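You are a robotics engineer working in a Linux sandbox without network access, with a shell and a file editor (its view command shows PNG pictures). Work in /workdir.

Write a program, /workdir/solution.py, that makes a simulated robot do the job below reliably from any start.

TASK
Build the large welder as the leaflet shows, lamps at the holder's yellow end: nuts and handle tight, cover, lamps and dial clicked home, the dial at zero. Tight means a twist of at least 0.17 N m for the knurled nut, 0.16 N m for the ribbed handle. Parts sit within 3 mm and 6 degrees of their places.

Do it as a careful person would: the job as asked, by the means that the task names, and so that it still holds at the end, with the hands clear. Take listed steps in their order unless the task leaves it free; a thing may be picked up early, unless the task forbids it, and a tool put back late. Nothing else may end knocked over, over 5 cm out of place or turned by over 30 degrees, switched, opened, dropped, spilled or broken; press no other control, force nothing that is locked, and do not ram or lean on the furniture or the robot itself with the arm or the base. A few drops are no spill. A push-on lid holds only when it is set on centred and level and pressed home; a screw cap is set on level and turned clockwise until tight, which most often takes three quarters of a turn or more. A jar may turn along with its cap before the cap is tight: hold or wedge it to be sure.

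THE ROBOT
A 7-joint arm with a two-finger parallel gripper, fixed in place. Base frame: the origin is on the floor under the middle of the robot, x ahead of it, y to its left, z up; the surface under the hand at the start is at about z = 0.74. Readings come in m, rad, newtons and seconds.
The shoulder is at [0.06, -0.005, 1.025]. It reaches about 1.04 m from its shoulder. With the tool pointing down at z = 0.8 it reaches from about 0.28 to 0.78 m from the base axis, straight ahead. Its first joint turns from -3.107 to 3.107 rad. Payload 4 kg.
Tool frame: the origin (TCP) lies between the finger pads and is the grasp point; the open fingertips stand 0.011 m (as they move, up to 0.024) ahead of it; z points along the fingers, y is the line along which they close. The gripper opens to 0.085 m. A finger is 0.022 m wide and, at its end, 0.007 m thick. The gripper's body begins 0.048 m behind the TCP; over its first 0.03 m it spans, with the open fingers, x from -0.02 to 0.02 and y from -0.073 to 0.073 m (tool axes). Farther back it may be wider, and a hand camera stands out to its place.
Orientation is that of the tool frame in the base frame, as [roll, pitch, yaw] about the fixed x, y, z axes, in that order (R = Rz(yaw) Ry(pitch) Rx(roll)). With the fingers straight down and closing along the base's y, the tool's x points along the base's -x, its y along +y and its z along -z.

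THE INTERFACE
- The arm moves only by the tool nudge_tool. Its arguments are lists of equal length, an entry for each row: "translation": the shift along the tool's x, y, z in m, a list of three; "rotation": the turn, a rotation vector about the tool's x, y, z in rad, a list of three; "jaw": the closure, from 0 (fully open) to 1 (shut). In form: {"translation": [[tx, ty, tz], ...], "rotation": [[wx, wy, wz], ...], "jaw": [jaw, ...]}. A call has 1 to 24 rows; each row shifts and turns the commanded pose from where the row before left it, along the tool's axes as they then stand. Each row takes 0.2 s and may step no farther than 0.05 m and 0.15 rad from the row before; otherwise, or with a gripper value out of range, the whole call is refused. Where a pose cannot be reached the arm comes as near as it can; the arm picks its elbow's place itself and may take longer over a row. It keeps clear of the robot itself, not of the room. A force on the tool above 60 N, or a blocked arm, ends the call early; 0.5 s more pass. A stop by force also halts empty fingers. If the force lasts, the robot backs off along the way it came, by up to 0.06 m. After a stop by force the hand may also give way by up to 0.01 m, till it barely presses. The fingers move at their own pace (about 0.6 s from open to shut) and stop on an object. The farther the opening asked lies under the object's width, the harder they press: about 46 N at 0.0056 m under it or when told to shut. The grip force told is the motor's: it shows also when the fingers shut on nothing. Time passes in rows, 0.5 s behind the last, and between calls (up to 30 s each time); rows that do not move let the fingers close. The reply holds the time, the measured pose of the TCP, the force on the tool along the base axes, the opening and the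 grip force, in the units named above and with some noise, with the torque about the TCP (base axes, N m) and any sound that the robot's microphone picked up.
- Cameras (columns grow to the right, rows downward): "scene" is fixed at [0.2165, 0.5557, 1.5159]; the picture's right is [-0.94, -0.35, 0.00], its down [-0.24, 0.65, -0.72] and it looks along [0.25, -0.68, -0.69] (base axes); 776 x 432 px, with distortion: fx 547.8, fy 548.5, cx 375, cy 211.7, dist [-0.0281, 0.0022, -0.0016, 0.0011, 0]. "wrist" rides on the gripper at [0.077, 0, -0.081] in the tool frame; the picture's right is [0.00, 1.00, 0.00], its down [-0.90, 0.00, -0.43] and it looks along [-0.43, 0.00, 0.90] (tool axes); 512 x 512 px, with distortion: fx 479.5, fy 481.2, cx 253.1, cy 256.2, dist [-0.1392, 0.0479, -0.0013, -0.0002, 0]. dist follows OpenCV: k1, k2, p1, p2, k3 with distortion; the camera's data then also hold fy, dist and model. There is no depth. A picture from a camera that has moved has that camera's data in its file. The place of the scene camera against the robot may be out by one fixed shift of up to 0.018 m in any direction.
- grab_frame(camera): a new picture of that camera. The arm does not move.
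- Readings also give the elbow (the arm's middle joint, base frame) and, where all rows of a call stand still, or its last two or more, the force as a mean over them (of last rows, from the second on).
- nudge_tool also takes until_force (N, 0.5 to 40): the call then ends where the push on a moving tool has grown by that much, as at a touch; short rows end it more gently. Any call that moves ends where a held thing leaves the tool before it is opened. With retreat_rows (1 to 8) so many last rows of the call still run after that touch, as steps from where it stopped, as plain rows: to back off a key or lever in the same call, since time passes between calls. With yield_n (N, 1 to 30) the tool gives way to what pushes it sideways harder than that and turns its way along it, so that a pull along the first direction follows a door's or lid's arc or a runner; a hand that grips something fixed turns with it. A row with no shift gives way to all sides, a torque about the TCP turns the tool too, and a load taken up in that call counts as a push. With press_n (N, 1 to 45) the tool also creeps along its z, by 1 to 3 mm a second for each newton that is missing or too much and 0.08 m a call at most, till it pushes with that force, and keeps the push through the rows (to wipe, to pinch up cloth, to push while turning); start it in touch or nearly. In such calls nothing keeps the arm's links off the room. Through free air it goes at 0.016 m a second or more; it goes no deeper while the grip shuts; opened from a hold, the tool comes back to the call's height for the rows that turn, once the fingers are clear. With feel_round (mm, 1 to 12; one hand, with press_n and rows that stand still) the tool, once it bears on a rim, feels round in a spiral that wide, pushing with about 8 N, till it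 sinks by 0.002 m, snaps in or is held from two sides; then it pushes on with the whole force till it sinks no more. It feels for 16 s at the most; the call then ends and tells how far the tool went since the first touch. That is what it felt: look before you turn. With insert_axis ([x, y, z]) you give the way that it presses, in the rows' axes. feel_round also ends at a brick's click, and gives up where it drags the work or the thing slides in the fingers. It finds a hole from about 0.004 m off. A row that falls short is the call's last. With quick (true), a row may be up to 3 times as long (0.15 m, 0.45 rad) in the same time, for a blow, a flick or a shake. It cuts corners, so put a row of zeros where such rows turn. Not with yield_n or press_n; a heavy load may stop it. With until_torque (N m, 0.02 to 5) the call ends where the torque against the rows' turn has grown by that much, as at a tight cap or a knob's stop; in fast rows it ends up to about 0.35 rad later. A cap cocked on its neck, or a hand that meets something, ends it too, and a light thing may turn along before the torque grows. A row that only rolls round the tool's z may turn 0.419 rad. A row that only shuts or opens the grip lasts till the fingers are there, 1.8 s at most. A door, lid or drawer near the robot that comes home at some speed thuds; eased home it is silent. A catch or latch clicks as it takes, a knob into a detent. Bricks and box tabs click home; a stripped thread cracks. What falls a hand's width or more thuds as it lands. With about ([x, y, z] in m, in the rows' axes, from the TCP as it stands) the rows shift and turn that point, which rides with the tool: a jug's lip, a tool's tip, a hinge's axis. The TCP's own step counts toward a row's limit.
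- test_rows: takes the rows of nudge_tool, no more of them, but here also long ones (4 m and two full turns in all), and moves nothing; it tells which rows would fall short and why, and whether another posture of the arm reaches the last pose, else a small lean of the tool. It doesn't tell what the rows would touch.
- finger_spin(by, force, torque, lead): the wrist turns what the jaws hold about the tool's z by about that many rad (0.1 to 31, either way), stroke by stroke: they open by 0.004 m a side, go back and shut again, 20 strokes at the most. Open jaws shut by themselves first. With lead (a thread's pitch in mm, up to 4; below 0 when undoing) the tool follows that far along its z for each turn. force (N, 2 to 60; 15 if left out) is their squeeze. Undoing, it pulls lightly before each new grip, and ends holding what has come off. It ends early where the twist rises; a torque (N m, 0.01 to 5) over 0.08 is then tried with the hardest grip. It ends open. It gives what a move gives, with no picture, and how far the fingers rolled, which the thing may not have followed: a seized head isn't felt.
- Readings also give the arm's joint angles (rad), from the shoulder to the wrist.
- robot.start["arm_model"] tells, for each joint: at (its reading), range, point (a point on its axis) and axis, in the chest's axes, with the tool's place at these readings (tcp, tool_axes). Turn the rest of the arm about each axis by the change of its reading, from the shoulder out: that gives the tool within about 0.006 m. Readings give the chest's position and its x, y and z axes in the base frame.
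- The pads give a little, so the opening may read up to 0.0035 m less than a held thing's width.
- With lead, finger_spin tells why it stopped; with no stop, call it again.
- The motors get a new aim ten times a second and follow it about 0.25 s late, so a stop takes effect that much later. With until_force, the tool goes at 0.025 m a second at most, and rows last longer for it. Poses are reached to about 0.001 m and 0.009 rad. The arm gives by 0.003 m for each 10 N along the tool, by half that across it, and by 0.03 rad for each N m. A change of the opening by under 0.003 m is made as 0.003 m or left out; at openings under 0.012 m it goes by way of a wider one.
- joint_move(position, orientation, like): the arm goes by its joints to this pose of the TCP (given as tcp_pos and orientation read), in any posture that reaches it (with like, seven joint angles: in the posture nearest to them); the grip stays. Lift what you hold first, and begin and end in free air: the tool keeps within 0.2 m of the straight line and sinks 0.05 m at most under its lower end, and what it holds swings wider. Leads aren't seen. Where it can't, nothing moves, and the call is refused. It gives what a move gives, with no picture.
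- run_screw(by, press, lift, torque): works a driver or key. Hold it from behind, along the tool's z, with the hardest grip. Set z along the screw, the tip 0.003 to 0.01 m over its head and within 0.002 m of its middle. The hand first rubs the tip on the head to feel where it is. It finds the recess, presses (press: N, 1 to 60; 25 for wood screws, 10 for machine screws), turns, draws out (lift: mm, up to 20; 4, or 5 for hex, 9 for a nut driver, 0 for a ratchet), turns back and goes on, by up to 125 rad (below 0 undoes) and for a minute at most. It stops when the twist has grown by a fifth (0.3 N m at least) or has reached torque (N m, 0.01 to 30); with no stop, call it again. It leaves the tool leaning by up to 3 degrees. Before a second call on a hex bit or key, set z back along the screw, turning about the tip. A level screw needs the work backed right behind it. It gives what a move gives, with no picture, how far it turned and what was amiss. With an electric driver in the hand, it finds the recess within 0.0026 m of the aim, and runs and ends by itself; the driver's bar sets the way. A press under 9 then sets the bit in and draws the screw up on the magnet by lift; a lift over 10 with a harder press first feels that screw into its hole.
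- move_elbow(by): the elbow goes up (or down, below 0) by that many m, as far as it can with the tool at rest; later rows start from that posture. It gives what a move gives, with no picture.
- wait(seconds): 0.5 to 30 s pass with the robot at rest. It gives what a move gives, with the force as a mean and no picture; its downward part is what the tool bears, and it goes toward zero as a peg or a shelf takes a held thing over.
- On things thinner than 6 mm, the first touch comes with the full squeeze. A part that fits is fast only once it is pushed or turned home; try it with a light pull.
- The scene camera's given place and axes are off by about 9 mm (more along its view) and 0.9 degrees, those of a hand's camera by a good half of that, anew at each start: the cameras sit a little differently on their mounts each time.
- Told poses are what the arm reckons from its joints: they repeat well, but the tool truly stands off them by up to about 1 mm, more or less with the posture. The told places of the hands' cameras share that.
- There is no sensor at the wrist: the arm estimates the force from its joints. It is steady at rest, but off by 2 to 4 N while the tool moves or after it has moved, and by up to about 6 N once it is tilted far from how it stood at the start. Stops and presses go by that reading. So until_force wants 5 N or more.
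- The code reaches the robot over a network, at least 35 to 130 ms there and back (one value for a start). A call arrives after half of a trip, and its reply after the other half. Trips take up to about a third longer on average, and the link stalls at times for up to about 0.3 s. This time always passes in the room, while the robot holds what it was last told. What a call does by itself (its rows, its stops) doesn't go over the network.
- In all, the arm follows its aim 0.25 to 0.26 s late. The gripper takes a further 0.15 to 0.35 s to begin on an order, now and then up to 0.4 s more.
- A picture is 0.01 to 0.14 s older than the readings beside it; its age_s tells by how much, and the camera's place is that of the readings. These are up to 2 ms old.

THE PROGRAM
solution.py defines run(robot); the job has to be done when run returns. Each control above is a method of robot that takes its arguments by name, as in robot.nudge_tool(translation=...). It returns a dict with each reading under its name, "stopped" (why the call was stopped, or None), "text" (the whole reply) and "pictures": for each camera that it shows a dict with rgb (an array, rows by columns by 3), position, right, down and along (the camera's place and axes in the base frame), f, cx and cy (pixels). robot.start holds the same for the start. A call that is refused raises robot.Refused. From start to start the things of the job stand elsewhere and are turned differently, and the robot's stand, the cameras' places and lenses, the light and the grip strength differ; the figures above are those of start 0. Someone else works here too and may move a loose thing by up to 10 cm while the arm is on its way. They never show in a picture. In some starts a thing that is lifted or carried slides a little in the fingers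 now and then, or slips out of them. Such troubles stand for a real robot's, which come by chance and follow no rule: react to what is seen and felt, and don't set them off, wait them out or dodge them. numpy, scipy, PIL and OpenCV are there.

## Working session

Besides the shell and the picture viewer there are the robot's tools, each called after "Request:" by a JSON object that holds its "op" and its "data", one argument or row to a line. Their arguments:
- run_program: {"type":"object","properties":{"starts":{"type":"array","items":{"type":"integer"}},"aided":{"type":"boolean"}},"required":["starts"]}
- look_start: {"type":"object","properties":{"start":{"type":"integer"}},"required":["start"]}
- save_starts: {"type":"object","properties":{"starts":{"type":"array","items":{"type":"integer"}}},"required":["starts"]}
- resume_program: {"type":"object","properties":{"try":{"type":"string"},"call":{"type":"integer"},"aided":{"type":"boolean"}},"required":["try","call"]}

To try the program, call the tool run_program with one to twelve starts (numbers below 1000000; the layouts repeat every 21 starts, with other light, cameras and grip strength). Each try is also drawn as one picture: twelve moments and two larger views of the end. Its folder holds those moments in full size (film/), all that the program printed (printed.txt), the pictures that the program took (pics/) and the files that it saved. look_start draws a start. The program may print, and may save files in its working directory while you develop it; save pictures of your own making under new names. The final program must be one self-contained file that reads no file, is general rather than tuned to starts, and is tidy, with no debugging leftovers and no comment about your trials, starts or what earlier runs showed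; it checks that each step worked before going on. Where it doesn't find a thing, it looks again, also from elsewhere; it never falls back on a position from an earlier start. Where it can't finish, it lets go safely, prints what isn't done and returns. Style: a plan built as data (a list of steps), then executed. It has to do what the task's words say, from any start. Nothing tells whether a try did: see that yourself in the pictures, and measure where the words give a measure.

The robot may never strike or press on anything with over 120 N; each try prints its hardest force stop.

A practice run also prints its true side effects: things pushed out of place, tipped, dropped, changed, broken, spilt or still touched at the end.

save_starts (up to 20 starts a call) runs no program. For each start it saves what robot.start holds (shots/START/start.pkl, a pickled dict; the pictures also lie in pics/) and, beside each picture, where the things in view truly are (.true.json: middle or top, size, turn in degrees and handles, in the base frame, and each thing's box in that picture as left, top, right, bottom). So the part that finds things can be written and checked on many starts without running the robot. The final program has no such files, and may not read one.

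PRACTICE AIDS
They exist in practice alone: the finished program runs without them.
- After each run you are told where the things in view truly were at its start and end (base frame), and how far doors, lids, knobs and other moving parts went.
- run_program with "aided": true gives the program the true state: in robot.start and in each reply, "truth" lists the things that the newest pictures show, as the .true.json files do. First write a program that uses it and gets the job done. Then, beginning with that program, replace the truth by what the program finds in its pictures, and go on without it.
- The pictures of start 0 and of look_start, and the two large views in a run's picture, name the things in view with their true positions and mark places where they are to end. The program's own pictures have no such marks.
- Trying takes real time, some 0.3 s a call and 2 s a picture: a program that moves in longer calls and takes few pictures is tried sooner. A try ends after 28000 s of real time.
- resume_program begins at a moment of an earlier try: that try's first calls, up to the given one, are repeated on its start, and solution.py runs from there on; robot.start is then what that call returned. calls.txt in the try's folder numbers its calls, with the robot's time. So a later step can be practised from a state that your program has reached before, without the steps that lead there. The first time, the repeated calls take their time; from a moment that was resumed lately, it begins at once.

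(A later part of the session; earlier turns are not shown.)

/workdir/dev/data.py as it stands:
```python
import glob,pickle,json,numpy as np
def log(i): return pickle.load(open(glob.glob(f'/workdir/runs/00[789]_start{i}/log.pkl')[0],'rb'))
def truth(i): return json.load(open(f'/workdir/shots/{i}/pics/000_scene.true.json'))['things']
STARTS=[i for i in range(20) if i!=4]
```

View /workdir/runs/015_start8/film.png

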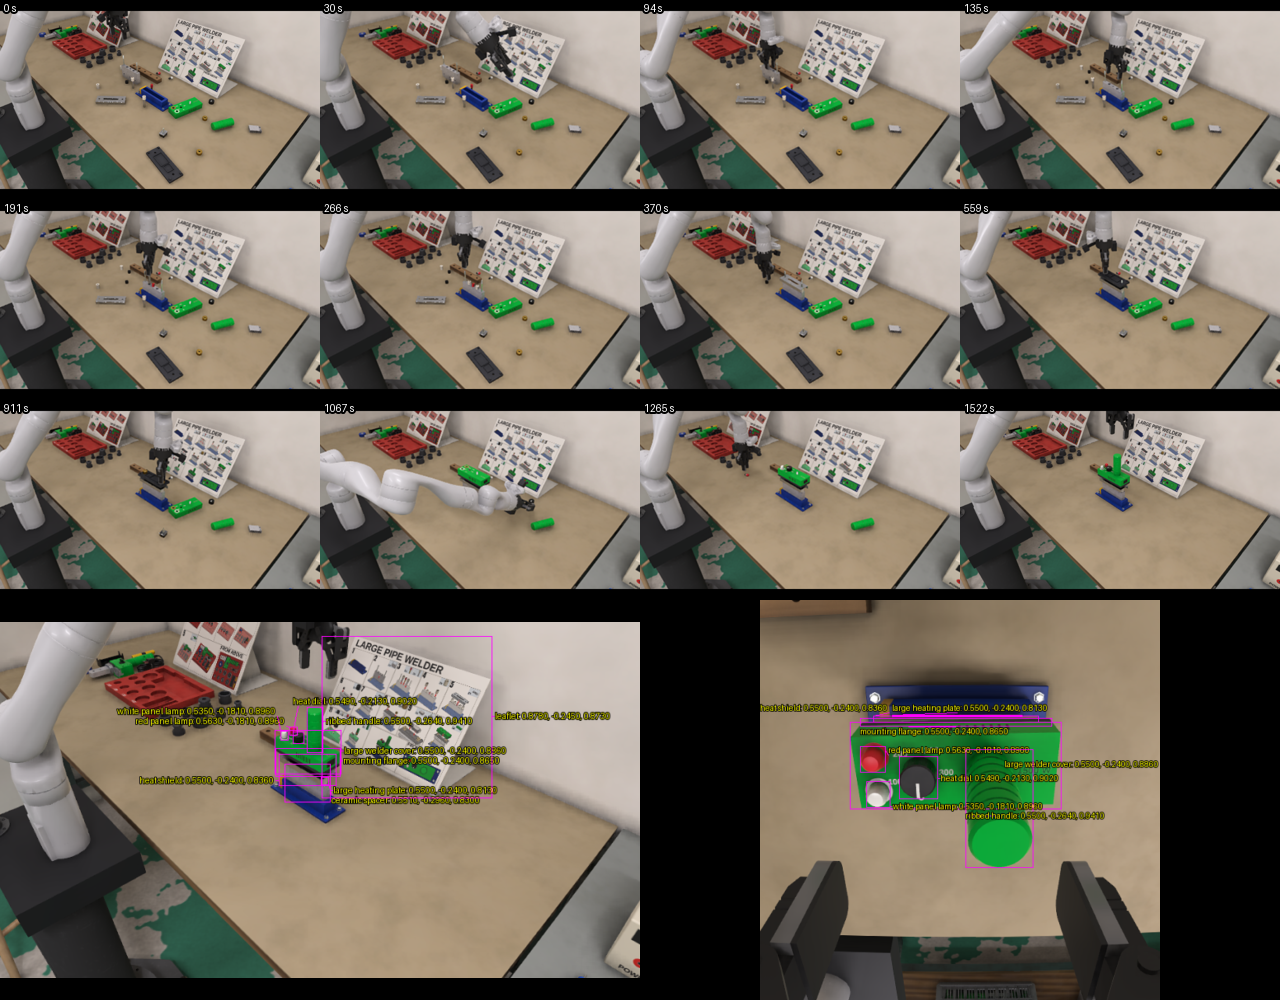

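```bash
cd /workdir && cat dev/s.py | head -30; python3 dev/s.py 015 | cut -c1-700; python3 dev/s.py 015 8 thermostat 8 | cut -c1-190
```

```text
# s.py RUN start [from-step-substring] [nsteps]: per-step log;  s.py RUN: only the notable lines of all starts
import sys,glob,re
run=sys.argv[1]
if len(sys.argv)>2:
    L=open(f'/workdir/runs/{run}_start{sys.argv[2]}/log.txt').read().splitlines(); on=len(sys.argv)<4; n=int(sys.argv[4]) if len(sys.argv)>4 else 1
    for l in L:
        if ' == ' in l:
            if not on and sys.argv[3] in l: on=True
            elif on and len(sys.argv)>3:
                n-=1
                if n<=0: break
        if on and 'stock' not in l: print(re.sub(r' +',' ',l[:5]+l[10:])[:150])
else:
    for d in sorted(glob.glob(f'/workdir/runs/{run}_start*'),key=lambda d:int(d.split('start')[1])):
        s=d.split('start')[1]+':'; step=''; last=''
        for l in open(d+'/log.txt'):
            w=l.split()
            if not w: continue
            if ' == ' in l: step=''.join(x[:5] if i else x[:3] if x in('first','second') else x[:6] for i,x in enumerate(l.split('== ')[1].split(' cpu')[0].split()))
            elif len(w)>2 and w[2] in('FELT','SLID?','TROUBLE','STAGE','SOUGHT','STOP','DRAG'):
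                if step!=last: s+=' <'+step+'>'; last=step
                s+=' '+(w[2].lower() if w[2]!='TROUBLE' else '!'+w[0]+' '+' '.join(w[3:])[-34:]+';')
            elif len(w)>2 and w[2]=='END': s+=' END@%s t%s cpu%s'%(step,w[1],w[4])
            elif 'Error' in l: s+=' '+l.strip()
        print(s[:700])
0: <secceramspace> slid? <heatshiel> slid? <flange> stop !280 the hand was stopped on its way; stop !294 the hand was stopped on its way; sought sought sought sought sought sought sought sought sought !323 lange can't be gripped where it is; sought sought sought sought sought sought !348 lange can't be gripped where it is; sought sought sought sought sought sought !373 lange can't be gripped where it is; sought sought sought sought sought sought sought !398 lange can't be gripped where it is; END@flange t603 cpu97
3: <secheate> stop !131 the hand was stopped on its way; sought stage stage <secnut> stage <thermo> !428 the thermostat has moved; !435 the thermostat has moved; !442 the thermostat has moved; !449 the thermostat has moved; END@thermo t1073 cpu125
4: <firshortspace> slid? <firnut> stage <thermo> felt <dial> slid? <whitelamp> stage <redlamp> stage <handle> stage !632 the handle isn't in its place; !650 the handle isn't in its place; !668 the handle isn't in its place; !686 the handle isn't in its place; END@handle t1569 cpu135
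8: <probe> sought <secnut> stage <thermo> felt <dial> slid? <whitelamp> stage <redlamp> stage <handle> stage !630 the handle isn't in its place; END@end t1522 cpu128
11: <firheate> stop !105  heater slipped out of the fingers; sought sought stage !116 the cartridge heater has moved; sought stage stop felt <firnut> stage <thermo> felt <cooler> felt slid? felt felt !493 the cooler doesn't go in; slid? <whitelamp> stage <redlamp> stage <handle> stage END@end t1696 cpu185
 366 == thermostat cpu 58 [-0.42, 0.79, -0.04, 0.94, 0.09, 1.56, 0.39]
 370 seen thermostat (412.6 -442.2 759.3) yaw -170.0 lean 0.0 s 0.66 [-0.1 0.3 0.3 | 0 0 10] [65.5 29.2 57.8 30.4]
 372 last 0.74 [-0.1 -0.1 0.0 | 0 0 2] lean 0
 375 gripped 22.8/23.0 48N [-0.1 0.1 -0.2 | 2 -3 -2]
 376 hand [-0.7 0.1 -0.0 e 0.76
 379 hand [0.0 0.0 -0.2 e 0.77
 379 base [0.0 -0.1 0.0 | 0 0 -0] arm [-0.0 -0.1 0.4 | 2 -4 -2]
 381 hand [0.1 0.0 -0.1 e 0.77
 381 base [-0.1 -0.2 0.0 | 0 -0 1] arm [-0.1 -0.1 0.4 | -2 -1 -2]
 383 down 2.8 [0.4 -0.4 2.8 | 0 -2 -2] [-0.7 0.9 7.2]
 385 FELT [0.9 -0.4 0.3 | 2 2 9] [-0.2 1.9 8.7] 
 393 rebase plate [0.1 -0.1 0.0 | -0 0 1]
 393 rebase flange [0.3 -0.1 0.0 | -0 -0 -3]
 393 check [82.3 48.6 80.7 53.5] [0.0 0.3 0.7 | 0 -0 9]
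 393 == cooler cpu 60 [-0.4, 0.8, 0.0, 0.85, 0.06, 1.63, 0.4]
 397 seen cooler (706.8 -687.3 747.5) yaw -51.4 lean 0.0 s 0.86 [0.6 -0.0 0.3 | 0 0 -0] [86. 64.7]
 399 last 0.86 [-0.3 0.2 0.0 | 0 0 -0] lean 45
 402 gripped 30.8/31.0 48N [0.2 0.3 -0.3 | 2 -2 -1]
 403 hand [0.1 0.0 -0.0 e 0.78
 406 hand [0.5 0.0 -0.7 e 0.80
 406 base [-0.1 1.0 0.0 | 0 0 1] wide arm [0.6 0.7 -0.5 | 3 3 -1]
 408 hand [0.1 0.0 -0.1 e 0.80
 408 base [-0.2 0.7 0.0 | 0 0 2] wide arm [0.5 0.6 -0.0 | -1 -1 -2]
 410 down 1.2 [0.6 -0.3 1.2 | -4 -1 -4] [-0.1 2.7 5.8]
 417 rebase plate [-0.2 0.1 0.0 | 0 0 -1]
 417 rebase flange [0.2 0.1 0.0 | -0 -0 3]
 417 rebase thermostat [0.1 0.0 0.0 | -0 0 -4]
 417 check [84.5 64.6] [-0.3 0.6 1.4 | 0 -0 1]
 417 == cover cpu 62 [-0.38, 0.79, 0.05, 0.93, 0.03, 1.56, 0.42]
 421 seen cover (602.2 -399.9 759.9) yaw -12.9 lean 0.0 s 0.75 [0.3 0.3 0.2 | 0 0 0] [75. 46.7]
 423 last 0.76 [-0.3 -0.1 0.0 | 0 0 1] lean 0
 426 gripped 58.0/58.0 47N [0.6 -0.3 0.0 | 0 -1 -1]
 427 hand [0.2 -0.0 0.0 e 0.66
 430 hand [0.0 0.0 -0.3 e 0.71
 430 base [0.0 -0.1 0.0 | 0 0 -0] arm [0.2 -0.4 -0.1 | 2 -3 0]
 432 hand [0.0 0.0 0.0 e 0.69
 432 base [-0.0 -0.0 0.0 | 0 0 0] arm [0.4 -0.0 -0.3 | 2 -2 1]
 434 down 1.1 [0.2 -0.4 1.1 | -2 -1 2] [1.1 0.3 6.4]
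 439 touch 0.8
 440 press 15 0.2 [-2.1 1.1 15.2] 
 441 EXTRA heard snap
 441 press 25 -0.5 [-2.6 4.4 24.5] 
 442 press 35 -0.5 [-4.1 5.5 34.6] 
 449 rebase plate [0.3 -0.2 0.0 | -0 -0 2]
 449 rebase flange [-0.1 -0.1 0.0 | -0 0 -2]
 449 rebase thermostat [0.0 0.2 0.0 | -0 -0 -0]
 449 check [76.3 48.9] [0.0 -0.1 -0.1 | 0 -0 0]
 449 == dial cpu 64 [-0.43, 0.81, -0.06, 0.83, 0.1, 1.66, 0.38]
 453 seen dial (732.4 -451.8 747.6) yaw -71.6 lean 0.0 s 0.80 [-0.1 0.3 -0.3 | 0 0 -3] 
 455 last 0.75 [0.4 0.5 0.0 | 0 0 7] lean 15
 458 gripped 25.7/25.0 48N [-0.4 -0.3 -0.2 | -0 -4 5]
 459 hand [0.1 -0.1 0.0 e 0.67
 462 hand [1.6 0.1 -1.9 e 0.75
 462 SLID? [1.0 0.1 -0.3 | 0 72 -0] e 0.78 was 0.67
 462 base [-0.1 0.1 0.0 | 0 0 0] arm [0.4 0.3 -0.0 | 0 3 -3]
 464 hand [0.3 0.0 -0.4 e 0.76
 464 base [-0.1 0.0 0.0 | 0 -0 1] arm [-0.1 0.3 -0.1 | 0 4 -3]
 467 down 4.1 [2.3 -0.5 4.1 | -6 -11 3] [-1.1 1.2 0.4]
 473 touch 1.2
 474 press 15 1.1 [-1.2 2.8 15.5] 
 475 EXTRA heard snap
 475 press 25 0.1 [-2.7 2.5 25.3] 
 476 press 35 -0.0 [-4.1 3.4 35.6] 
 483 rebase plate [0.1 0.0 0.0 | -0 0 -0]
 483 rebase flange [0.0 -0.0 0.0 | 0 0 -3]
 483 rebase thermostat [0.0 0.0 0.0 | 0 -0 0]
 483 rebase cover [0.1 0.0 0.0 | 0 -0 1]
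 483 check [63. 62.7 55.3 50.7] [-0.0 -0.7 -0.3 | -0 0 -31]
 483 == white lamp cpu 66 [-0.47, 0.79, -0.16, 0.85, 0.17, 1.66, 0.34]
 487 seen white lamp (747.2 -171.3 747.7) yaw -19.9 lean 90.0 s 0.78 [0.1 0.6 0.2 | 0 -0 -28] [78. 11.6]
 487 STAGE white lamp (510.2 99.9 747.8) yaw -60.0 lean 90.0 s 0.00
 489 last 0.77 [0.0 -0.4 0.0 | 0 -0 14] lean 15
 492 gripped 15.6/15.6 48N [0.1 -0.5 -0.6 | 2 3 3]
 493 hand [-0.4 0.0 0.0 e 0.65
 496 hand [0.1 -0.0 -0.3 e 0.64
 498 down -0.3 [0.5 -0.7 -0.3 | 2 1 3] [-0.3 0.9 3.3]
 505 seen white lamp (508.9 98.0 747.5) yaw -61.9 lean 90.1 s 0.64 [-1.4 -0.9 -0.1 | 0 0 -35] [73.7 9.2]
 507 last 0.70 [-0.5 -0.5 0.0 | -0 -0 32] lean 60
 510 gripped 15.6/15.6 48N [0.4 -0.1 -0.4 | 2 1 -1]
 511 hand [0.3 -0.1 -0.0 e 0.66
 514 hand [-0.0 -0.0 0.1 e 0.70
 514 base [-0.1 0.2 0.0 | 0 -0 1] arm [-0.0 0.4 -0.2 | 0 0 -1]
 516 hand [-0.1 0.1 0.2 e 0.71
 516 base [-0.0 0.3 0.0 | 0 -0 0] arm [0.2 -0.2 -0.5 | 1 0 -1]
 518 down 0.6 [0.3 -0.2 0.6 | -5 -3 -2] [-0.4 1.3 6. ]
 523 touch 0.6
 524 EXTRA heard snap
 524 press 15 -0.7 [-2.6 3. 14.3] 
 525 press 25 -0.9 [-4. 2.7 25.3] 
 531 rebase plate [0.0 0.1 0.0 | -0 -0 -1]
 531 rebase flange [0.0 -0.2 0.0 | -0 -0 -2]
 531 rebase thermostat [0.0 0.0 0.0 | -0 -0 -0]
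 531 rebase cover [-0.0 0.2 0.0 | 0 -0 0]
 531 check [43.5 15.8] [0.1 0.1 -0.8 | 0 0 -0]
 531 == red lamp cpu 86 [-0.49, 0.8, -0.23, 0.84, 0.21, 1.66, 0.32]
 535 seen red lamp (734.6 -88.0 747.7) yaw -55.8 lean 90.0 s 0.75 [-0.5 0.7 0.1 | -0 0 15] [75.5 0.7]
 535 STAGE red lamp (510.2 99.9 747.8) yaw -60.0 lean 90.0 s 0.00
 537 last 0.63 [-0.0 0.1 0.0 | -0 0 9] lean 0
 540 gripped 15.6/15.6 48N [-0.2 -0.1 -0.5 | 2 -3 -2]
 541 hand [-0.3 0.1 -0.0 e 0.64
 544 hand [0.1 0.0 -0.2 e 0.62
 546 down -0.0 [0.0 0.5 -0.0 | 3 3 2] [-0.5 1. 4.1]
 553 seen red lamp (511.5 100.7 747.6) yaw -60.1 lean 90.2 s 0.60 [1.3 0.3 0.1 | 0 0 -4] [60.6 4. ]
 555 last 0.58 [-0.1 0.1 0.0 | 0 -0 0] lean 60
 558 gripped 15.1/15.6 48N [0.0 0.0 -0.1 | 1 -2 6]
 559 hand [0.5 0.1 -0.0 e 0.71
 563 hand [-0.0 -0.1 -0.1 e 0.72
 563 base [0.1 0.2 0.0 | 0 0 2] arm [0.1 -0.1 -0.4 | 3 -3 -2]
 565 hand [0.0 -0.0 -0.0 e 0.71
 565 base [-0.1 0.3 0.0 | 0 0 3] arm [0.2 0.3 -0.4 | -1 0 -1]
 567 down 0.9 [0.7 0.2 0.9 | -3 2 0] [1.4 1.7 4.6]
 572 touch 0.4
 573 press 15 -0.0 [-0.6 0.8 14. ] 
 574 EXTRA heard snap
 574 press 25 -1.1 [-1.9 1.5 24.7] 
 575 press 35 -1.4 [-1.5 2.4 34.3] 
 583 rebase plate [-0.3 0.1 0.0 | 0 0 -1]
 583 rebase flange [-0.5 0.1 0.0 | 0 0 0]
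 583 rebase thermostat [0.0 0.0 0.0 | -0 0 0]
 583 rebase cover [0.2 -0.0 0.0 | 0 -0 1]
 583 check [66.2 3.8] [0.3 0.2 0.2 | 0 0 -0]
 583 == handle cpu 124 [-0.52, 0.82, -0.3, 0.84, 0.26, 1.67, 0.29]
 587 seen handle (626.3 -580.1 758.6) yaw 155.6 lean 90.0 s 0.85 [0.0 -0.4 2.6 | 0 -0 3] [84.7 78.1]
 587 STAGE handle (330.2 -400.1 786.2) yaw 180.0 lean 0.0 s 0.00
 589 last 0.80 [-0.2 -0.4 0.0 | -0 0 -1] lean 30
 592 gripped 33.7/33.0 47N [1.0 0.1 0.8 | -1 -2 3]
 593 hand [0.3 0.1 -0.0 e 0.60
 597 hand [0.1 0.1 -0.2 e 0.61
 599 down 1.3 [-0.2 0.4 1.3 | -2 3 0] [-1.7 2.1 -1.1]
 607 seen handle (329.5 -400.5 785.0) yaw -180.0 lean 0.2 s 0.85 [-0.5 -0.7 -1.3 | -0 -0 0] [85.1 75.3]
 609 last 0.88 [0.2 -1.0 0.0 | -0 -0 0] lean 0
 612 gripped 33.7/33.0 47N [0.1 -0.3 0.3 | -4 -3 -2]
 613 hand [-0.6 0.0 -0.0 e 0.72
 616 hand [0.1 -0.0 -0.3 e 0.69
 616 base [0.0 -0.2 0.0 | 0 -0 -0] arm [0.0 0.2 -0.1 | 0 -3 -0]
 618 hand [0.4 -0.0 -0.9 e 0.68
 618 base [-0.2 -0.1 0.0 | 0 -0 -0] arm [0.0 0.5 0.2 | -0 -3 -1]
 621 down 5.2 [1.2 -0.8 5.2 | -1 6 1] [0.5 0.1 0.2]
 623 spin 15.708 0.9601 [-0.48, 0.15, -0.07]
 624 spin 2.513 the twist at the wrist rose to the torque asked for 0.9601 [-0.27, 0.1, -0.18]
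 624 t: 1477.5 | tcp_pos: [0.5503, -0.2651, 0.9601] | orientation: [3.133, 0.0, -2.497] | wrist_force: [-0.9, 0.5, -0.2] | mean force: [-0.41, 0.51, -
 630 rebase plate [0.1 -0.1 0.0 | -0 0 1]
 630 rebase flange [0.5 0.3 0.0 | -0 -0 10]
 630 rebase thermostat [0.0 0.0 0.0 | 0 -0 0]
 630 rebase cover [-0.1 -0.2 0.0 | 0 -0 -2]
 630 check [87.3 79. ] [-0.2 -0.4 -2.2 | -0 -0 0]
 630 TROUBLE the handle isn't in its place
 635 seen handle (550.7 -264.1 938.1) yaw -88.5 lean 0.0 s 0.81 [-0.0 0.3 0.2 | -0 0 0] [39.9 37.9]
 637 last 0.85 [0.5 -0.7 0.0 | -0 0 0] lean 0
 640 gripped 34.0/33.0 48N [0.3 -0.3 -0.4 | 1 -1 2]
 641 hand [-0.0 -0.0 -0.0 e 0.70
 642 spin 0.035 the twist at the wrist rose to the torque asked for 0.955 [-0.22, 0.25, -0.09]
 642 t: 1513.9 | tcp_pos: [0.5514, -0.2649, 0.955] | orientation: [-3.14, -0.002, -0.6] | wrist_force: [0.3, 0.9, 0.3] | mean force: [0.35, 0.9, 0.32]
 648 rebase plate [-0.0 0.0 0.0 | 0 -0 -0]
 648 rebase flange [-0.3 0.2 0.0 | -0 0 -3]
 648 rebase thermostat [0.0 0.0 0.0 | 0 -0 -0]
 648 rebase cover [0.0 0.1 0.0 | -0 0 0]
 648 check [87. 78.5] [-0.2 -0.3 -1.8 | 0 -0 0]
 648 == end cpu 128 [-0.4, 0.72, 0.06, 0.73, -0.02, 1.74, 0.44]
 648 END cpu 128
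```

```bash
cd /workdir && python3 dev/s.py 015 0 flange 1 | cut -c1-170 | head -24; echo; python3 dev/s.py 015 3 "second heater" 1 | cut -c1-170 | head -30; echo;  python3 dev/s.py 015 3 "thermostat" 1 | cut -c1-170 | head -12
```

```text
 268 == flange cpu 60 [-0.14, 0.82, 0.01, 0.94, 0.02, 1.53, 0.14]
 272 seen mounting flange (440.2 -151.3 747.6) yaw 150.5 lean 0.0 s 0.89 [0.3 0.3 0.3 | 0 0 0] [89.3 79.6]
 274 last 0.86 [0.1 0.1 0.0 | 0 0 1] lean 0
 277 gripped 58.0/58.0 46N [-0.3 -0.3 -0.5 | 0 3 -4]
 278 hand [-0.2 -0.1 -0.0 e 0.70
 280 STOP stopped in row 4: the held thing left the tool; the commanded pose is [-158.3 -61.7 -1.6 | 3 -1 -2048] [-1. 0.6 -1.5]
 280 TROUBLE the hand was stopped on its way
 286 seen mounting flange (440.5 -152.7 748.0) yaw 153.6 lean 0.0 s 0.75 [-2.3 -1.3 0.7 | 0 0 17] [88. 71.7]
 288 last 0.76 [-0.7 -0.3 0.0 | 0 0 -8] lean 0
 291 gripped 58.4/58.0 46N [0.9 -0.5 -0.1 | -1 1 -2]
 292 hand [-0.2 -0.0 0.0 e 0.58
 294 STOP stopped in row 16: the held thing left the tool; the commanded pose is [-30.6 -19.9 1.1 | -2 -1 -425] [-0.4 0. 0.3]
 294 TROUBLE the hand was stopped on its way
 299 seen thermostat (527.6 -46.1 757.8) yaw 6.2 lean 0.0 s 0.08 [-1.4 0.7 -1.2 | 0 0 -1429] [7.9 7.4 7.2 6.5]
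 299 seen mounting flange (570.6 -109.6 747.3) yaw 66.1 lean 0.0 s 0.11 [0.7 0.1 -0.1 | -0 -0 -3132] [5.3 5.3]
 299 SOUGHT thermostat (528.0 -45.9 759.0) yaw 88.0 lean 0.0 s 0.00
 299 SOUGHT mounting flange (503.9 -76.3 747.3) yaw 118.8 lean 0.0 s 0.43
 303 seen thermostat (528.4 -45.6 753.3) yaw -178.8 lean 0.0 s 0.05 [1.4 1.4 -5.7 | 0 0 1626] [5.9 4.4 5.3 5.2]
 303 seen mounting flange (503.4 -76.5 747.2) yaw -61.6 lean 0.0 s 0.45 [-0.5 -0.2 -0.2 | 0 0 3135] [38.5 38. ]
 303 SOUGHT thermostat (528.0 -45.9 759.0) yaw 88.0 lean 0.0 s 0.00
 307 seen thermostat (528.2 -46.2 757.0) yaw -85.8 lean 0.0 s 0.07 [0.2 1.7 -2.0 | -0 -0 -3034] [ 9.8 7.9 10.2 8.9]
 307 seen mounting flange (503.4 -76.8 747.1) yaw -61.8 lean 0.0 s 0.40 [-0.0 -0.2 -0.2 | 0 0 -3] [26.2 26.3]
 307 SOUGHT thermostat (528.0 -45.9 759.0) yaw 88.0 lean 0.0 s 0.00
 307 SOUGHT mounting flange (499.4 -76.7 747.3) yaw -63.5 lean 0.0 s 0.44

 119 == second heater cpu 39 [-0.31, 0.81, 0.03, 1.05, 0.02, 1.43, 0.32]
 123 seen cartridge heater (465.3 -163.3 772.3) yaw 0.0 lean 0.0 s 0.73 [0.0 0.4 -0.8 | 0 0 0] 
 125 last 0.73 [0.3 -0.1 0.0 | 0 0 0] lean 0
 128 gripped 16.0/16.4 47N [0.4 0.0 0.0 | 4 -1 -1]
 129 hand [-0.1 0.1 0.0 e 0.60
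 131 STOP stopped in row 7: the held thing left the tool; the commanded pose is [-1.4 1.7 0.2 | 1 7 19] [-1.4 -2.3 -2.2]
 131 TROUBLE the hand was stopped on its way
 136 seen cartridge heater (549.5 -215.7 773.1) yaw -58.9 lean 0.0 s 0.00 [0.0 0.0 0.0 | 0 0 0] 
 136 SOUGHT cartridge heater (467.2 -212.3 747.9) yaw -179.8 lean 90.0 s 0.77
 140 seen cooler (468.5 -236.6 748.4) yaw 10.0 lean 0.0 s 0.61 [0.7 0.6 1.2 | 0 0 3] [46.1 35.4]
 140 seen cartridge heater (467.2 -212.9 748.5) yaw 179.0 lean 90.0 s 0.69 [0.1 -1.3 0.6 | -0 0 -21] [56.7 25.1]
 144 seen cooler (468.5 -236.6 748.9) yaw 9.7 lean 0.0 s 0.62 [0.1 0.0 1.7 | 0 0 -6] [45.3 33.4]
 144 seen cartridge heater (467.2 -213.1 748.4) yaw 178.1 lean 90.0 s 0.72 [-0.1 -0.7 0.5 | 0 -0 -15] [56.3 25.7]
 144 STAGE cooler (470.8 170.2 747.2) yaw 90.0 lean 0.0 s 0.00
 146 last 0.64 [-0.2 -0.1 0.0 | 0 0 3] lean 15
 149 gripped 47.9/48.0 47N [-0.0 0.4 0.3 | 4 -1 1]
 150 hand [0.2 -0.1 -0.0 e 0.48
 153 hand [0.0 -0.1 -0.0 e 0.44
 155 down -0.1 [1.0 0.0 -0.1 | 5 -0 -2] [-1.4 -0.8 2.6]
 162 seen cartridge heater (467.3 -211.6 747.8) yaw 177.9 lean 90.0 s 0.54 [0.1 1.4 -0.1 | 0 0 -5] [73.3 30.2]
 162 STAGE cartridge heater (410.8 -269.8 748.2) yaw -120.0 lean 90.0 s 0.00
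 164 last 0.71 [-0.2 0.7 0.0 | -0 -0 -16] lean 0
 167 gripped 16.0/16.4 46N [-0.3 -0.3 0.6 | -2 0 -0]
 168 hand [0.3 0.1 -0.0 e 0.61
 171 hand [0.0 -0.2 -0.2 e 0.52
 173 down -0.2 [-0.3 -0.2 -0.2 | -0 2 4] [ 0.1 -1.7 2.2]
 180 seen cartridge heater (410.3 -270.6 746.8) yaw -120.7 lean 89.9 s 0.72 [0.4 -0.9 -1.1 | 0 -0 -16] [71.3 28.9]
 182 last 0.72 [-1.8 1.1 0.0 | 0 -0 32] lean 60
 185 gripped 16.0/16.4 47N [0.1 -0.1 0.1 | 1 -1 1]
 186 hand [-0.0 -0.0 0.0 e 0.44

 422 == thermostat cpu 123 [-0.31, 0.74, 0.03, 1.04, 0.04, 1.5, 0.34]
 426 seen thermostat (615.8 -472.6 759.8) yaw 36.0 lean 0.0 s 0.60 [-0.7 -0.7 0.8 | 0 0 1] [60.2 28.7 54.6 31.7]
 428 last 0.33 [-0.4 0.1 0.0 | 0 0 -14] lean 15
 428 TROUBLE the thermostat has moved
 433 seen thermostat (615.5 -472.6 758.8) yaw 35.8 lean 0.0 s 0.66 [-0.3 0.0 -0.2 | 0 0 -4] [66.2 30.7 58.5 32.2]
 435 last 0.33 [-0.0 0.1 0.0 | 0 0 -10] lean 15
 435 TROUBLE the thermostat has moved
 440 seen thermostat (615.4 -473.2 759.2) yaw 35.9 lean 0.0 s 0.62 [-0.1 -0.6 0.2 | 0 0 2] [61.7 30.7 57.4 33.3]
 442 last 0.32 [0.2 0.7 0.0 | 0 0 -8] lean 15
 442 TROUBLE the thermostat has moved
 447 seen thermostat (615.7 -472.8 759.6) yaw 36.0 lean 0.0 s 0.63 [0.3 0.4 0.6 | 0 0 2] [63.3 29.5 58.4 32.2]
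 449 last 0.33 [-0.2 0.1 0.0 | 0 0 -10] lean 15
```

```bash
cd /workdir && sed -n 1,200p dev/off.py; cat dev/v.py; grep -n "stock" runs/015_start0/log.txt | cut -c1-1800
```

```text
import sys,pickle,time,os
def log(*a): print(*a)
def record(*a): pass
def mark(*a): pass
for f in ('p1_geo','p2_see','p3_arm','p4_bench','p5_job'):
    if os.path.exists(f'/workdir/src/{f}.py'): exec(compile(open(f'/workdir/src/{f}.py').read(),f'/workdir/src/{f}.py','exec'))
import data
from data import truth,STARTS
cv2.setNumThreads(1)
np.set_printoptions(precision=2,suppress=True,linewidth=170)
COL=np.array([(120,150,170),(200,60,20),(0,200,255),(0,200,0),(0,0,255),(0,0,0),(255,255,255),(200,150,200),(20,70,130)],np.uint8)
KIND={k.name:k for k in KINDS+(STAND,)}
def load(i,mount=np.eye(4),names=('survey','calib')):
    L=data.log(i); b=bench_tone(L[12]['cam']['rgb'])
    d=np.mean([(camera_pose(l['cam'])@inv(CAMERA)-l['T'])[:3,3] for l in L[10:]],0)
    return [View(l['cam'],pose(-d)@camera_pose(l['cam'])@inv(CAMERA),min(l['w'],.085),b,mount) for l in L if l['name'] in names],b
exec(open('/workdir/dev/draw.py').read())
def sheet(ims,n=4,name='a.png'):
    while len(ims)%n: ims=ims+[ims[0]*0]
    cv2.imwrite('/workdir/view/'+name,np.vstack([np.hstack(ims[i:i+n]) for i in range(0,len(ims),n)]))
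import glob,json
class Run:
    def __init__(s,name):
        s.d='/workdir/runs/'+name; s.rec=pickle.load(open(s.d+'/rec.pkl','rb'))
        s.files=[f for f in sorted(glob.glob(s.d+'/pics/*_wrist.png'),key=lambda f:int(os.path.basename(f).split('_')[0])) if '/000_' not in f]
        s.at={r['n'][1]:i for i,r in enumerate(s.rec)}
    def view(s,call,mount=None):
        r=s.rec[s.at[call]]; f=s.files[r['n'][0]-1]; p=json.load(open(f[:-3]+'json')); p['rgb']=cv2.imread(f)[:,:,::-1].copy()
        return View(p,r['tool'],r['width'],r['tone'],(r['mount'] if r['things'] else s.rec[-1]['mount']) if mount is None else mount)
    def things(s,call,k=0):
        r=s.rec[min(s.at[call]+k,len(s.rec)-1)]; T=[Thing(KIND[n],P,sc,lo) for n,P,sc,lo in r['things']]
        if r['load']: n,P,_,_=r['load'][0]; T.append(Thing(KIND[n],s.rec[s.at[call]]['tool']@P))
        return T
    def calls(s,a=0,b=9999): return [c for c in s.at if a<=c<=b]
# v.py run:call[:k] ... [-z zoom] [-c cx,cy,half] [-n cols] [-r raw]
from off import *
import argparse
a=argparse.ArgumentParser(); a.add_argument('items',nargs='+'); a.add_argument('-s',type=int,default=400); a.add_argument('-c',default='272,300,230'); a.add_argument('-n',type=int,default=3); a.add_argument('-r',action='store_true'); a.add_argument('-k',default=None)
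a=a.parse_args(); cx,cy,h=map(int,a.c.split(',')); ims=[]; R={}
for it in a.items:
    name,calls=it.split(':'); r=R.setdefault(name,Run(name.replace('_','_start')))
    if '-' in calls: cs=r.calls(*map(int,calls.split('-')))
    else: cs=[int(c) for c in calls.split(',')]
    for c in cs:
        v=r.view(c); T=r.things(c,1)
        if a.k:
            t=min([t for t in T if a.k in t.kind.name],key=lambda t:norm(v.project(t.centre)-272)); cx,cy=v.project(t.centre); h=1.4*t.shape.radius*FOCAL/norm(t.centre-v.eye)
        k=a.s/2/h; im=cv2.warpAffine(v.rgb[:,:,::-1],np.array([[k,0,a.s/2-k*cx],[0,k,a.s/2-k*cy]]),(a.s,a.s),flags=cv2.INTER_CUBIC); im=(255*(im/255.)**.7).astype(np.uint8)
        if not a.r:
            for t in T:
                for p in (v.project(edge_terms(t,v,1,[o for o in beside(t,T) if o is not t])[0])-(cx,cy))*k+a.s/2: cv2.circle(im,(int(p[0]*16),int(p[1]*16)),9,(255,0,255),-1,cv2.LINE_AA,4)
        ims.append(txt(im,f'{name}:{c}'))
sheet(ims,min(a.n,len(ims)))
2:  46   52 stock holder (600.1 -90.1 757.9) yaw -90.0 lean 0.0 s 0.88; mounting flange (439.9 -151.6 747.3) yaw 150.4 lean 0.0 s 0.88; handle (708.7 -502.8 755.9) yaw -26.8 lean 90.0 s 0.86; rack (725.1 109.8 752.0) yaw -90.0 lean 0.0 s 0.86; leaflet (890.0 -155.9 869.4) yaw -0.6 lean 30.0 s 0.82; heat shield (579.9 117.8 747.4) yaw 83.1 lean 0.0 s 0.79; cover (635.1 -303.9 759.6) yaw -60.5 lean 0.0 s 0.74; heating plate (661.3 95.9 804.8) yaw 88.9 lean 0.0 s 0.73; leaflet's stand (911.9 -156.1 743.0) yaw -0.6 lean 0.0 s 0.00; cooler (681.7 -109.4 747.2) yaw -125.4 lean 0.0 s 0.84; knurled nut (378.8 -398.2 746.0) yaw 0.0 lean 0.0 s 0.84; knurled nut (604.9 -497.8 746.0) yaw 0.0 lean 0.0 s 0.83; white lamp (738.8 -21.1 747.5) yaw 32.2 lean 90.0 s 0.81; short spacer (503.8 -2.1 746.9) yaw 0.0 lean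 0.0 s 0.77; short spacer (521.5 139.0 746.9) yaw 0.0 lean 0.0 s 0.75; cartridge heater (793.2 116.2 773.1) yaw 0.0 lean 0.0 s 0.70; dial (616.8 -422.7 747.9) yaw -90.2 lean 0.0 s 0.70; ceramic spacer (634.8 261.4 751.7) yaw 0.0 lean 0.0 s 0.70; cartridge heater (513.7 49.1 773.1) yaw 0.0 lean 0.0 s 0.66; thermostat (527.7 -45.7 759.0) yaw 87.9 lean 0.0 s 0.64; temperature probe (662.6 188.1 765.1) yaw 0.0 lean 0.0 s 0.62; red lamp (761.7 23.2 747.5) yaw 90.4 lean 90.0 s 0.61; ceramic spacer (476.3 95.6 751.7) yaw 0.0 lean 0.0 s 0.61
```

```bash
cd /workdir/dev && export OMP_NUM_THREADS=1 OPENBLAS_NUM_THREADS=1; python3 v.py 015_0:278,284,286,292,297,299 -s 420 -c 272,272,272 2>&1 | tail -3; sed -n 276,297p ../runs/015_start0/calls.txt | cut -c1-200
```

```text
276 424.2 s nudge_tool
277 426.1 s nudge_tool
278 426.1 s grab_frame
279 427.9 s nudge_tool
280 429.6 s nudge_tool
281 432.2 s nudge_tool
282 433.2 s nudge_tool
283 435.0 s nudge_tool
284 435.0 s grab_frame
285 436.9 s nudge_tool
286 437.0 s grab_frame
287 439.0 s nudge_tool
288 439.1 s grab_frame
289 440.1 s nudge_tool
290 442.3 s nudge_tool
291 444.3 s nudge_tool
292 444.4 s grab_frame
293 446.1 s nudge_tool
294 449.9 s nudge_tool
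295 452.6 s nudge_tool
296 456.0 s nudge_tool
297 456.0 s grab_frame
```

View /workdir/view/a.png

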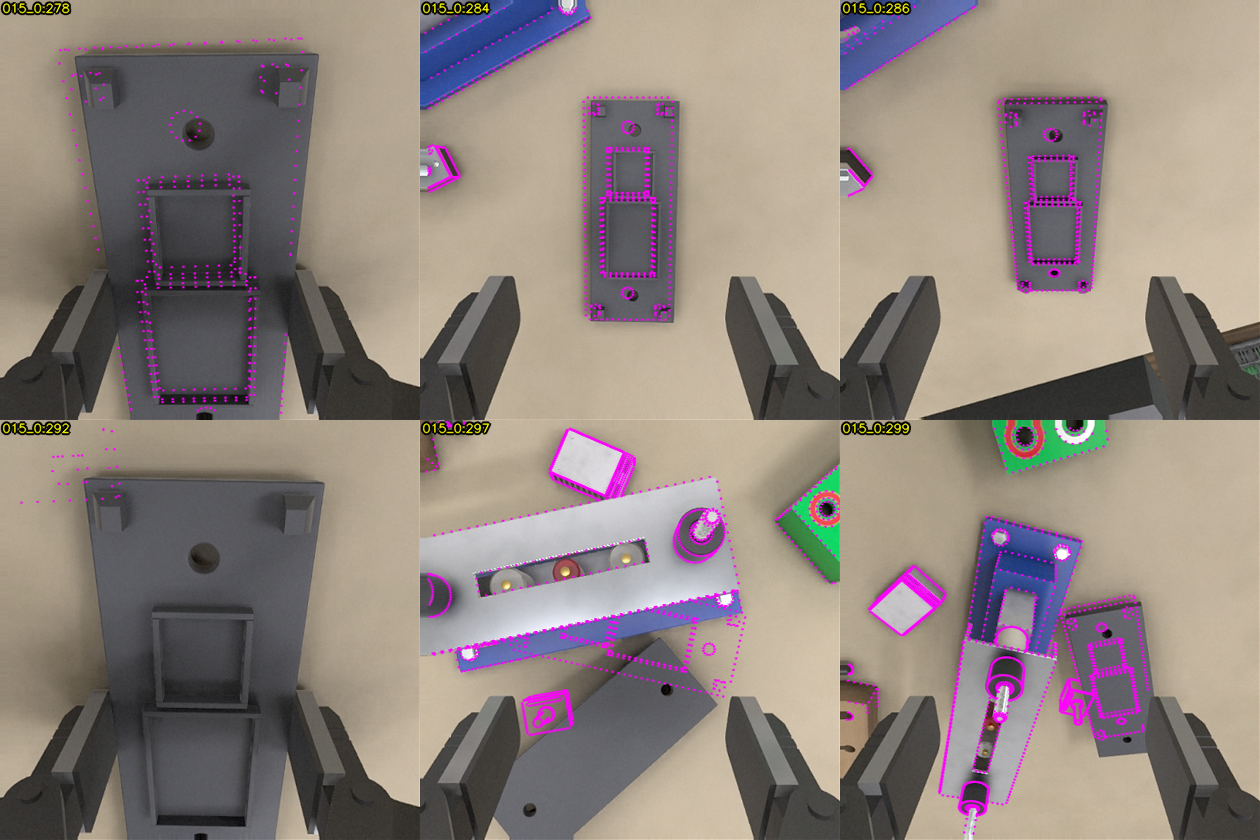

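```bash
cd /workdir && python3 dev/s.py 015 11 "first heater" 1 | cut -c1-150 | head -44; echo; python3 dev/s.py 015 11 "thermostat" 2 | cut -c1-150 | grep -v rebase; cd dev;  export OMP_NUM_THREADS=1 OPENBLAS_NUM_THREADS=1; python3 v.py 015_3:426,428,435 -k thermo -s 400
```

```text
 94 == first heater cpu 35 [-0.36, 0.8, -0.07, 1.07, 0.1, 1.42, 0.28]
 98 seen cartridge heater (726.2 28.7 773.3) yaw 0.0 lean 0.0 s 0.76 [0.1 0.4 0.1 | 0 0 0] 
 98 seen ceramic spacer (723.4 -36.8 751.7) yaw 0.0 lean 0.0 s 0.55 [-0.1 0.1 0.0 | 0 0 0] 
 100 last 0.61 [-0.0 0.4 0.0 | 0 0 0] lean 0
 103 gripped 16.0/16.4 36N [0.1 0.1 -0.1 | -2 0 0]
 104 hand [0.1 0.0 0.0 e 0.68
 105 EXTRA heard thud
 105 STOP stopped in row 6: the held thing left the tool; the commanded pose is [0.2 0.1 -2.4 | -2 -2 -0] [ 2.3 1. -1.1]
 105 TROUBLE the cartridge heater slipped out of the fingers
 110 seen ceramic spacer (723.3 -36.7 751.6) yaw 0.0 lean 0.0 s 0.55 [-0.2 0.1 -0.1 | 0 0 0] 
 110 seen cartridge heater (726.2 29.0 772.9) yaw 0.0 lean 0.0 s 0.04 [-0.2 -0.0 -0.3 | 0 0 0] 
 110 SOUGHT cartridge heater (726.8 105.0 747.9) yaw -91.5 lean 90.0 s 0.63
 114 seen cartridge heater (726.7 104.9 748.0) yaw -90.4 lean 90.0 s 0.40 [-0.7 -0.0 0.1 | -0 -0 19] [40.2 20.7]
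 114 SOUGHT cartridge heater (726.6 104.9 747.9) yaw -90.2 lean 90.0 s 0.39
 114 STAGE cartridge heater (530.3 170.5 748.2) yaw -150.0 lean 90.0 s 0.00
 116 last 0.12 [-0.7 0.2 0.0 | -0 -0 16] lean 0
 116 TROUBLE the cartridge heater has moved
 121 seen cartridge heater (726.3 104.9 748.1) yaw -89.8 lean 90.0 s 0.11 [-0.6 -0.0 0.2 | -0 -0 6] [10.7 10.7]
 121 SOUGHT cartridge heater (799.0 136.9 747.9) yaw 7.5 lean 90.0 s 0.80
 125 seen cartridge heater (799.2 137.1 748.2) yaw 7.4 lean 90.0 s 0.78 [0.2 0.3 0.3 | -0 0 -2] [77.5 31.6]
 125 STAGE cartridge heater (530.3 170.5 748.2) yaw 30.0 lean 90.0 s 0.00
 127 last 0.69 [-0.4 0.5 0.0 | -0 0 -0] lean 15
 130 gripped 16.0/16.4 35N [0.1 -0.6 -0.0 | -5 -3 -1]
 131 hand [-0.2 -0.2 -0.0 e 0.66
 134 hand [0.0 -0.1 -0.7 e 0.58
 136 down 0.6 [0.9 0.6 0.6 | 1 0 2] [-0.3 2.9 3.3]
 143 seen cartridge heater (530.9 171.0 748.1) yaw 29.9 lean 90.0 s 0.72 [-0.3 0.0 0.2 | 0 0 -4] [71.9 30.6]
 145 last 0.50 [-0.4 0.3 0.0 | 0 0 -2] lean 30
 148 gripped 16.0/16.4 36N [0.1 -0.1 -0.6 | -2 -2 -3]
 149 hand [-0.4 0.2 -0.0 e 0.52
 153 hand [-0.4 0.1 0.5 e 0.56
 153 base [0.0 0.2 0.0 | 0 0 1] arm [-0.5 0.1 -0.9 | 0 -0 -3]
 155 hand [-0.7 0.0 0.5 e 0.59
 155 base [-0.1 0.1 0.0 | 0 -0 -0] arm [-0.1 0.1 -0.1 | 0 -0 -2]
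 158 down 46.0 [-0.0 0.9 46.0 | 0 1 -2] [-0.6 2.3 -0.4]
 160 STOP stopped in row 2: it sank and bears again, or is held from two sides; [0.4 0.2 -46.6 | 1 -1 -14] [-0.2 1.1 3.7]
 160 FELT [0.4 0.2 -1.1 | 1 -0 -15] [-0.2 1.1 3.7] stopped in row 2: it sank and bears again, or is h
 169 rebase plate [-0.1 0.1 0.0 | 0 -0 -2]
 169 check [79.8] [-0.7 0.2 0.1 | 0 -0 0]

 415 == thermostat cpu 121 [-0.32, 0.74, 0.03, 1.04, 0.03, 1.5, 0.33]
 420 seen thermostat (446.2 -117.4 759.7) yaw 176.5 lean 0.0 s 0.51 [-0.1 -0.2 0.7 | 0 0 11] [50.7 25.6 48.7 26.9]
 420 seen cooler (414.7 -172.2 747.6) yaw 109.7 lean 0.0 s 0.62 [0.3 -0.1 0.4 | 0 0 3] [62.3 51.4]
 422 last 0.55 [0.3 -0.2 0.0 | 0 0 -6] lean 15
 425 gripped 22.8/23.0 36N [-0.1 0.2 -0.3 | 1 -3 -2]
 426 hand [-0.2 -0.0 0.0 e 0.75
 429 hand [0.4 -0.1 -0.4 e 0.74
 429 base [-0.0 0.1 0.0 | 0 0 0] arm [-0.1 -0.2 -0.3 | -1 -1 -3]
 431 hand [0.2 -0.0 -0.3 e 0.75
 431 base [-0.1 0.1 0.0 | 0 -0 -0] arm [0.1 -0.0 0.2 | -1 -1 -3]
 434 down 2.1 [1.0 -0.3 2.1 | 5 2 6] [-1.3 3.4 5.3]
 436 FELT [0.7 -0.2 0.8 | 5 -4 -5] [0.8 3.2 6.9] 
 444 check [79.3 46.5 76.8 50.8] [0.2 0.6 0.9 | -0 0 -2]
 444 == cooler cpu 125 [-0.33, 0.75, -0.01, 0.94, 0.06, 1.6, 0.32]
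 448 seen cooler (414.4 -171.9 747.2) yaw 109.6 lean 0.0 s 0.65 [-0.3 0.4 -0.0 | 0 0 -3] [64.6 48.5]
 450 last 0.63 [0.1 -0.1 0.0 | 0 0 1] lean 0
 453 gripped 30.8/31.0 36N [-0.1 -0.3 -0.2 | 2 1 -3]
 454 hand [-0.1 -0.0 -0.0 e 0.57
 458 hand [-0.2 0.1 0.2 e 0.66
 458 base [-0.2 -0.2 0.0 | 0 -0 1] arm [-0.5 -0.2 -0.1 | 2 -1 -4]
 461 hand [0.0 0.1 -0.1 e 0.66
 461 base [0.1 -0.0 0.0 | 0 -0 1] arm [0.6 -0.3 3.3 | 4 -4 0]
 464 down 2.3 [0.6 -0.9 2.3 | 0 -4 -1] [-0.7 0.1 16. ]
 466 FELT [2.6 -0.8 2.3 | -11 1 -16] [-2.9 -0.6 8.1] 
 471 hand [0.6 0.0 0.2 e 0.40
 471 SLID? [5.7 0.2 -5.6 | -0 235 0] e 0.53 was 0.66
 471 base [0.0 0.2 0.0 | -0 -0 1] arm [0.4 0.1 -0.3 | 2 0 1]
 473 hand [-0.0 0.1 0.2 e 0.51
 473 base [-0.2 0.1 0.0 | 0 -0 1] arm [-0.4 0.1 0.1 | 1 -1 -1]
 476 down 5.9 [0.3 0.2 5.9 | 1 2 -1] [0.1 0.4 0.4]
 478 FELT [0.7 0.3 5.7 | 3 -1 -15] [0.2 2.7 7.7] 
 483 hand [0.0 0.1 0.0 e 0.47
 483 base [-0.0 -0.0 0.0 | 0 -0 -0] arm [-0.1 -0.2 0.2 | -1 -4 0]
 485 hand [-0.1 0.2 0.0 e 0.56
 485 base [-0.0 -0.0 0.0 | 0 -0 -0] arm [0.0 -0.6 0.2 | -1 -4 1]
 488 down 5.9 [0.9 -0.3 5.9 | -2 5 3] [1.3 2.5 2.3]
 490 FELT [1.0 -0.1 5.7 | -4 0 -18] [0.4 1.6 7.9] 
 493 TROUBLE the cooler doesn't go in
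 496 hand [-0.1 0.1 0.2 e 0.40
 496 SLID? [3.2 -0.3 -0.5 | 0 105 0] e 0.51 was 0.56
 498 down 1.6 [-0.1 -0.2 1.6 | -4 1 -1] [0.2 3.9 7.1]
 505 seen cooler (369.8 -369.0 748.0) yaw 90.2 lean 0.3 s 0.84 [-0.4 0.8 0.7 | 0 -0 3136] [84.5 61.7]
 507 last 0.83 [0.0 0.1 0.0 | -0 0 -0] lean 0
 510 gripped 30.8/31.0 36N [0.3 0.3 -0.1 | 3 -1 2]
 511 hand [-0.2 0.0 0.0 e 0.69
 515 hand [-0.2 0.1 0.5 e 0.71
 515 base [0.2 0.2 0.0 | -0 -0 -2] arm [0.6 0.0 -0.4 | -2 -1 -3]
 517 hand [-0.1 0.0 0.1 e 0.74
 517 base [0.0 0.2 0.0 | 0 -0 -1] arm [-0.1 0.1 -0.3 | -2 -1 -2]
 519 down -0.6 [0.0 -0.5 -0.6 | 0 -2 -3] [0.1 1.7 4.6]
 526 check [85.5 66.2] [-0.0 -0.1 0.6 | -0 0 -4]
```

View /workdir/view/a.png

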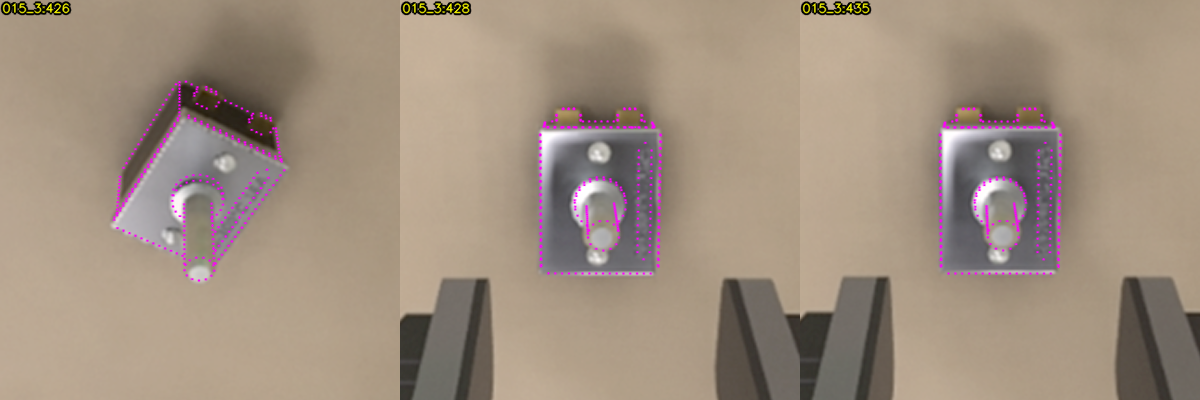

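```bash
cd /workdir/dev; export OMP_NUM_THREADS=1 OPENBLAS_NUM_THREADS=1; sed -n 456,467p ../runs/015_start11/calls.txt; python3 v.py 015_11:458,461,465,467,471,517 -c 272,310,130 -s 420
```

```text
456 1107.1 s nudge_tool
457 1109.6 s nudge_tool
458 1109.7 s grab_frame
459 1111.2 s nudge_tool
460 1112.1 s nudge_tool
461 1112.2 s grab_frame
462 1113.7 s nudge_tool
463 1114.6 s nudge_tool
464 1116.6 s nudge_tool
465 1116.7 s grab_frame
466 1133.5 s nudge_tool
467 1133.5 s grab_frame
```

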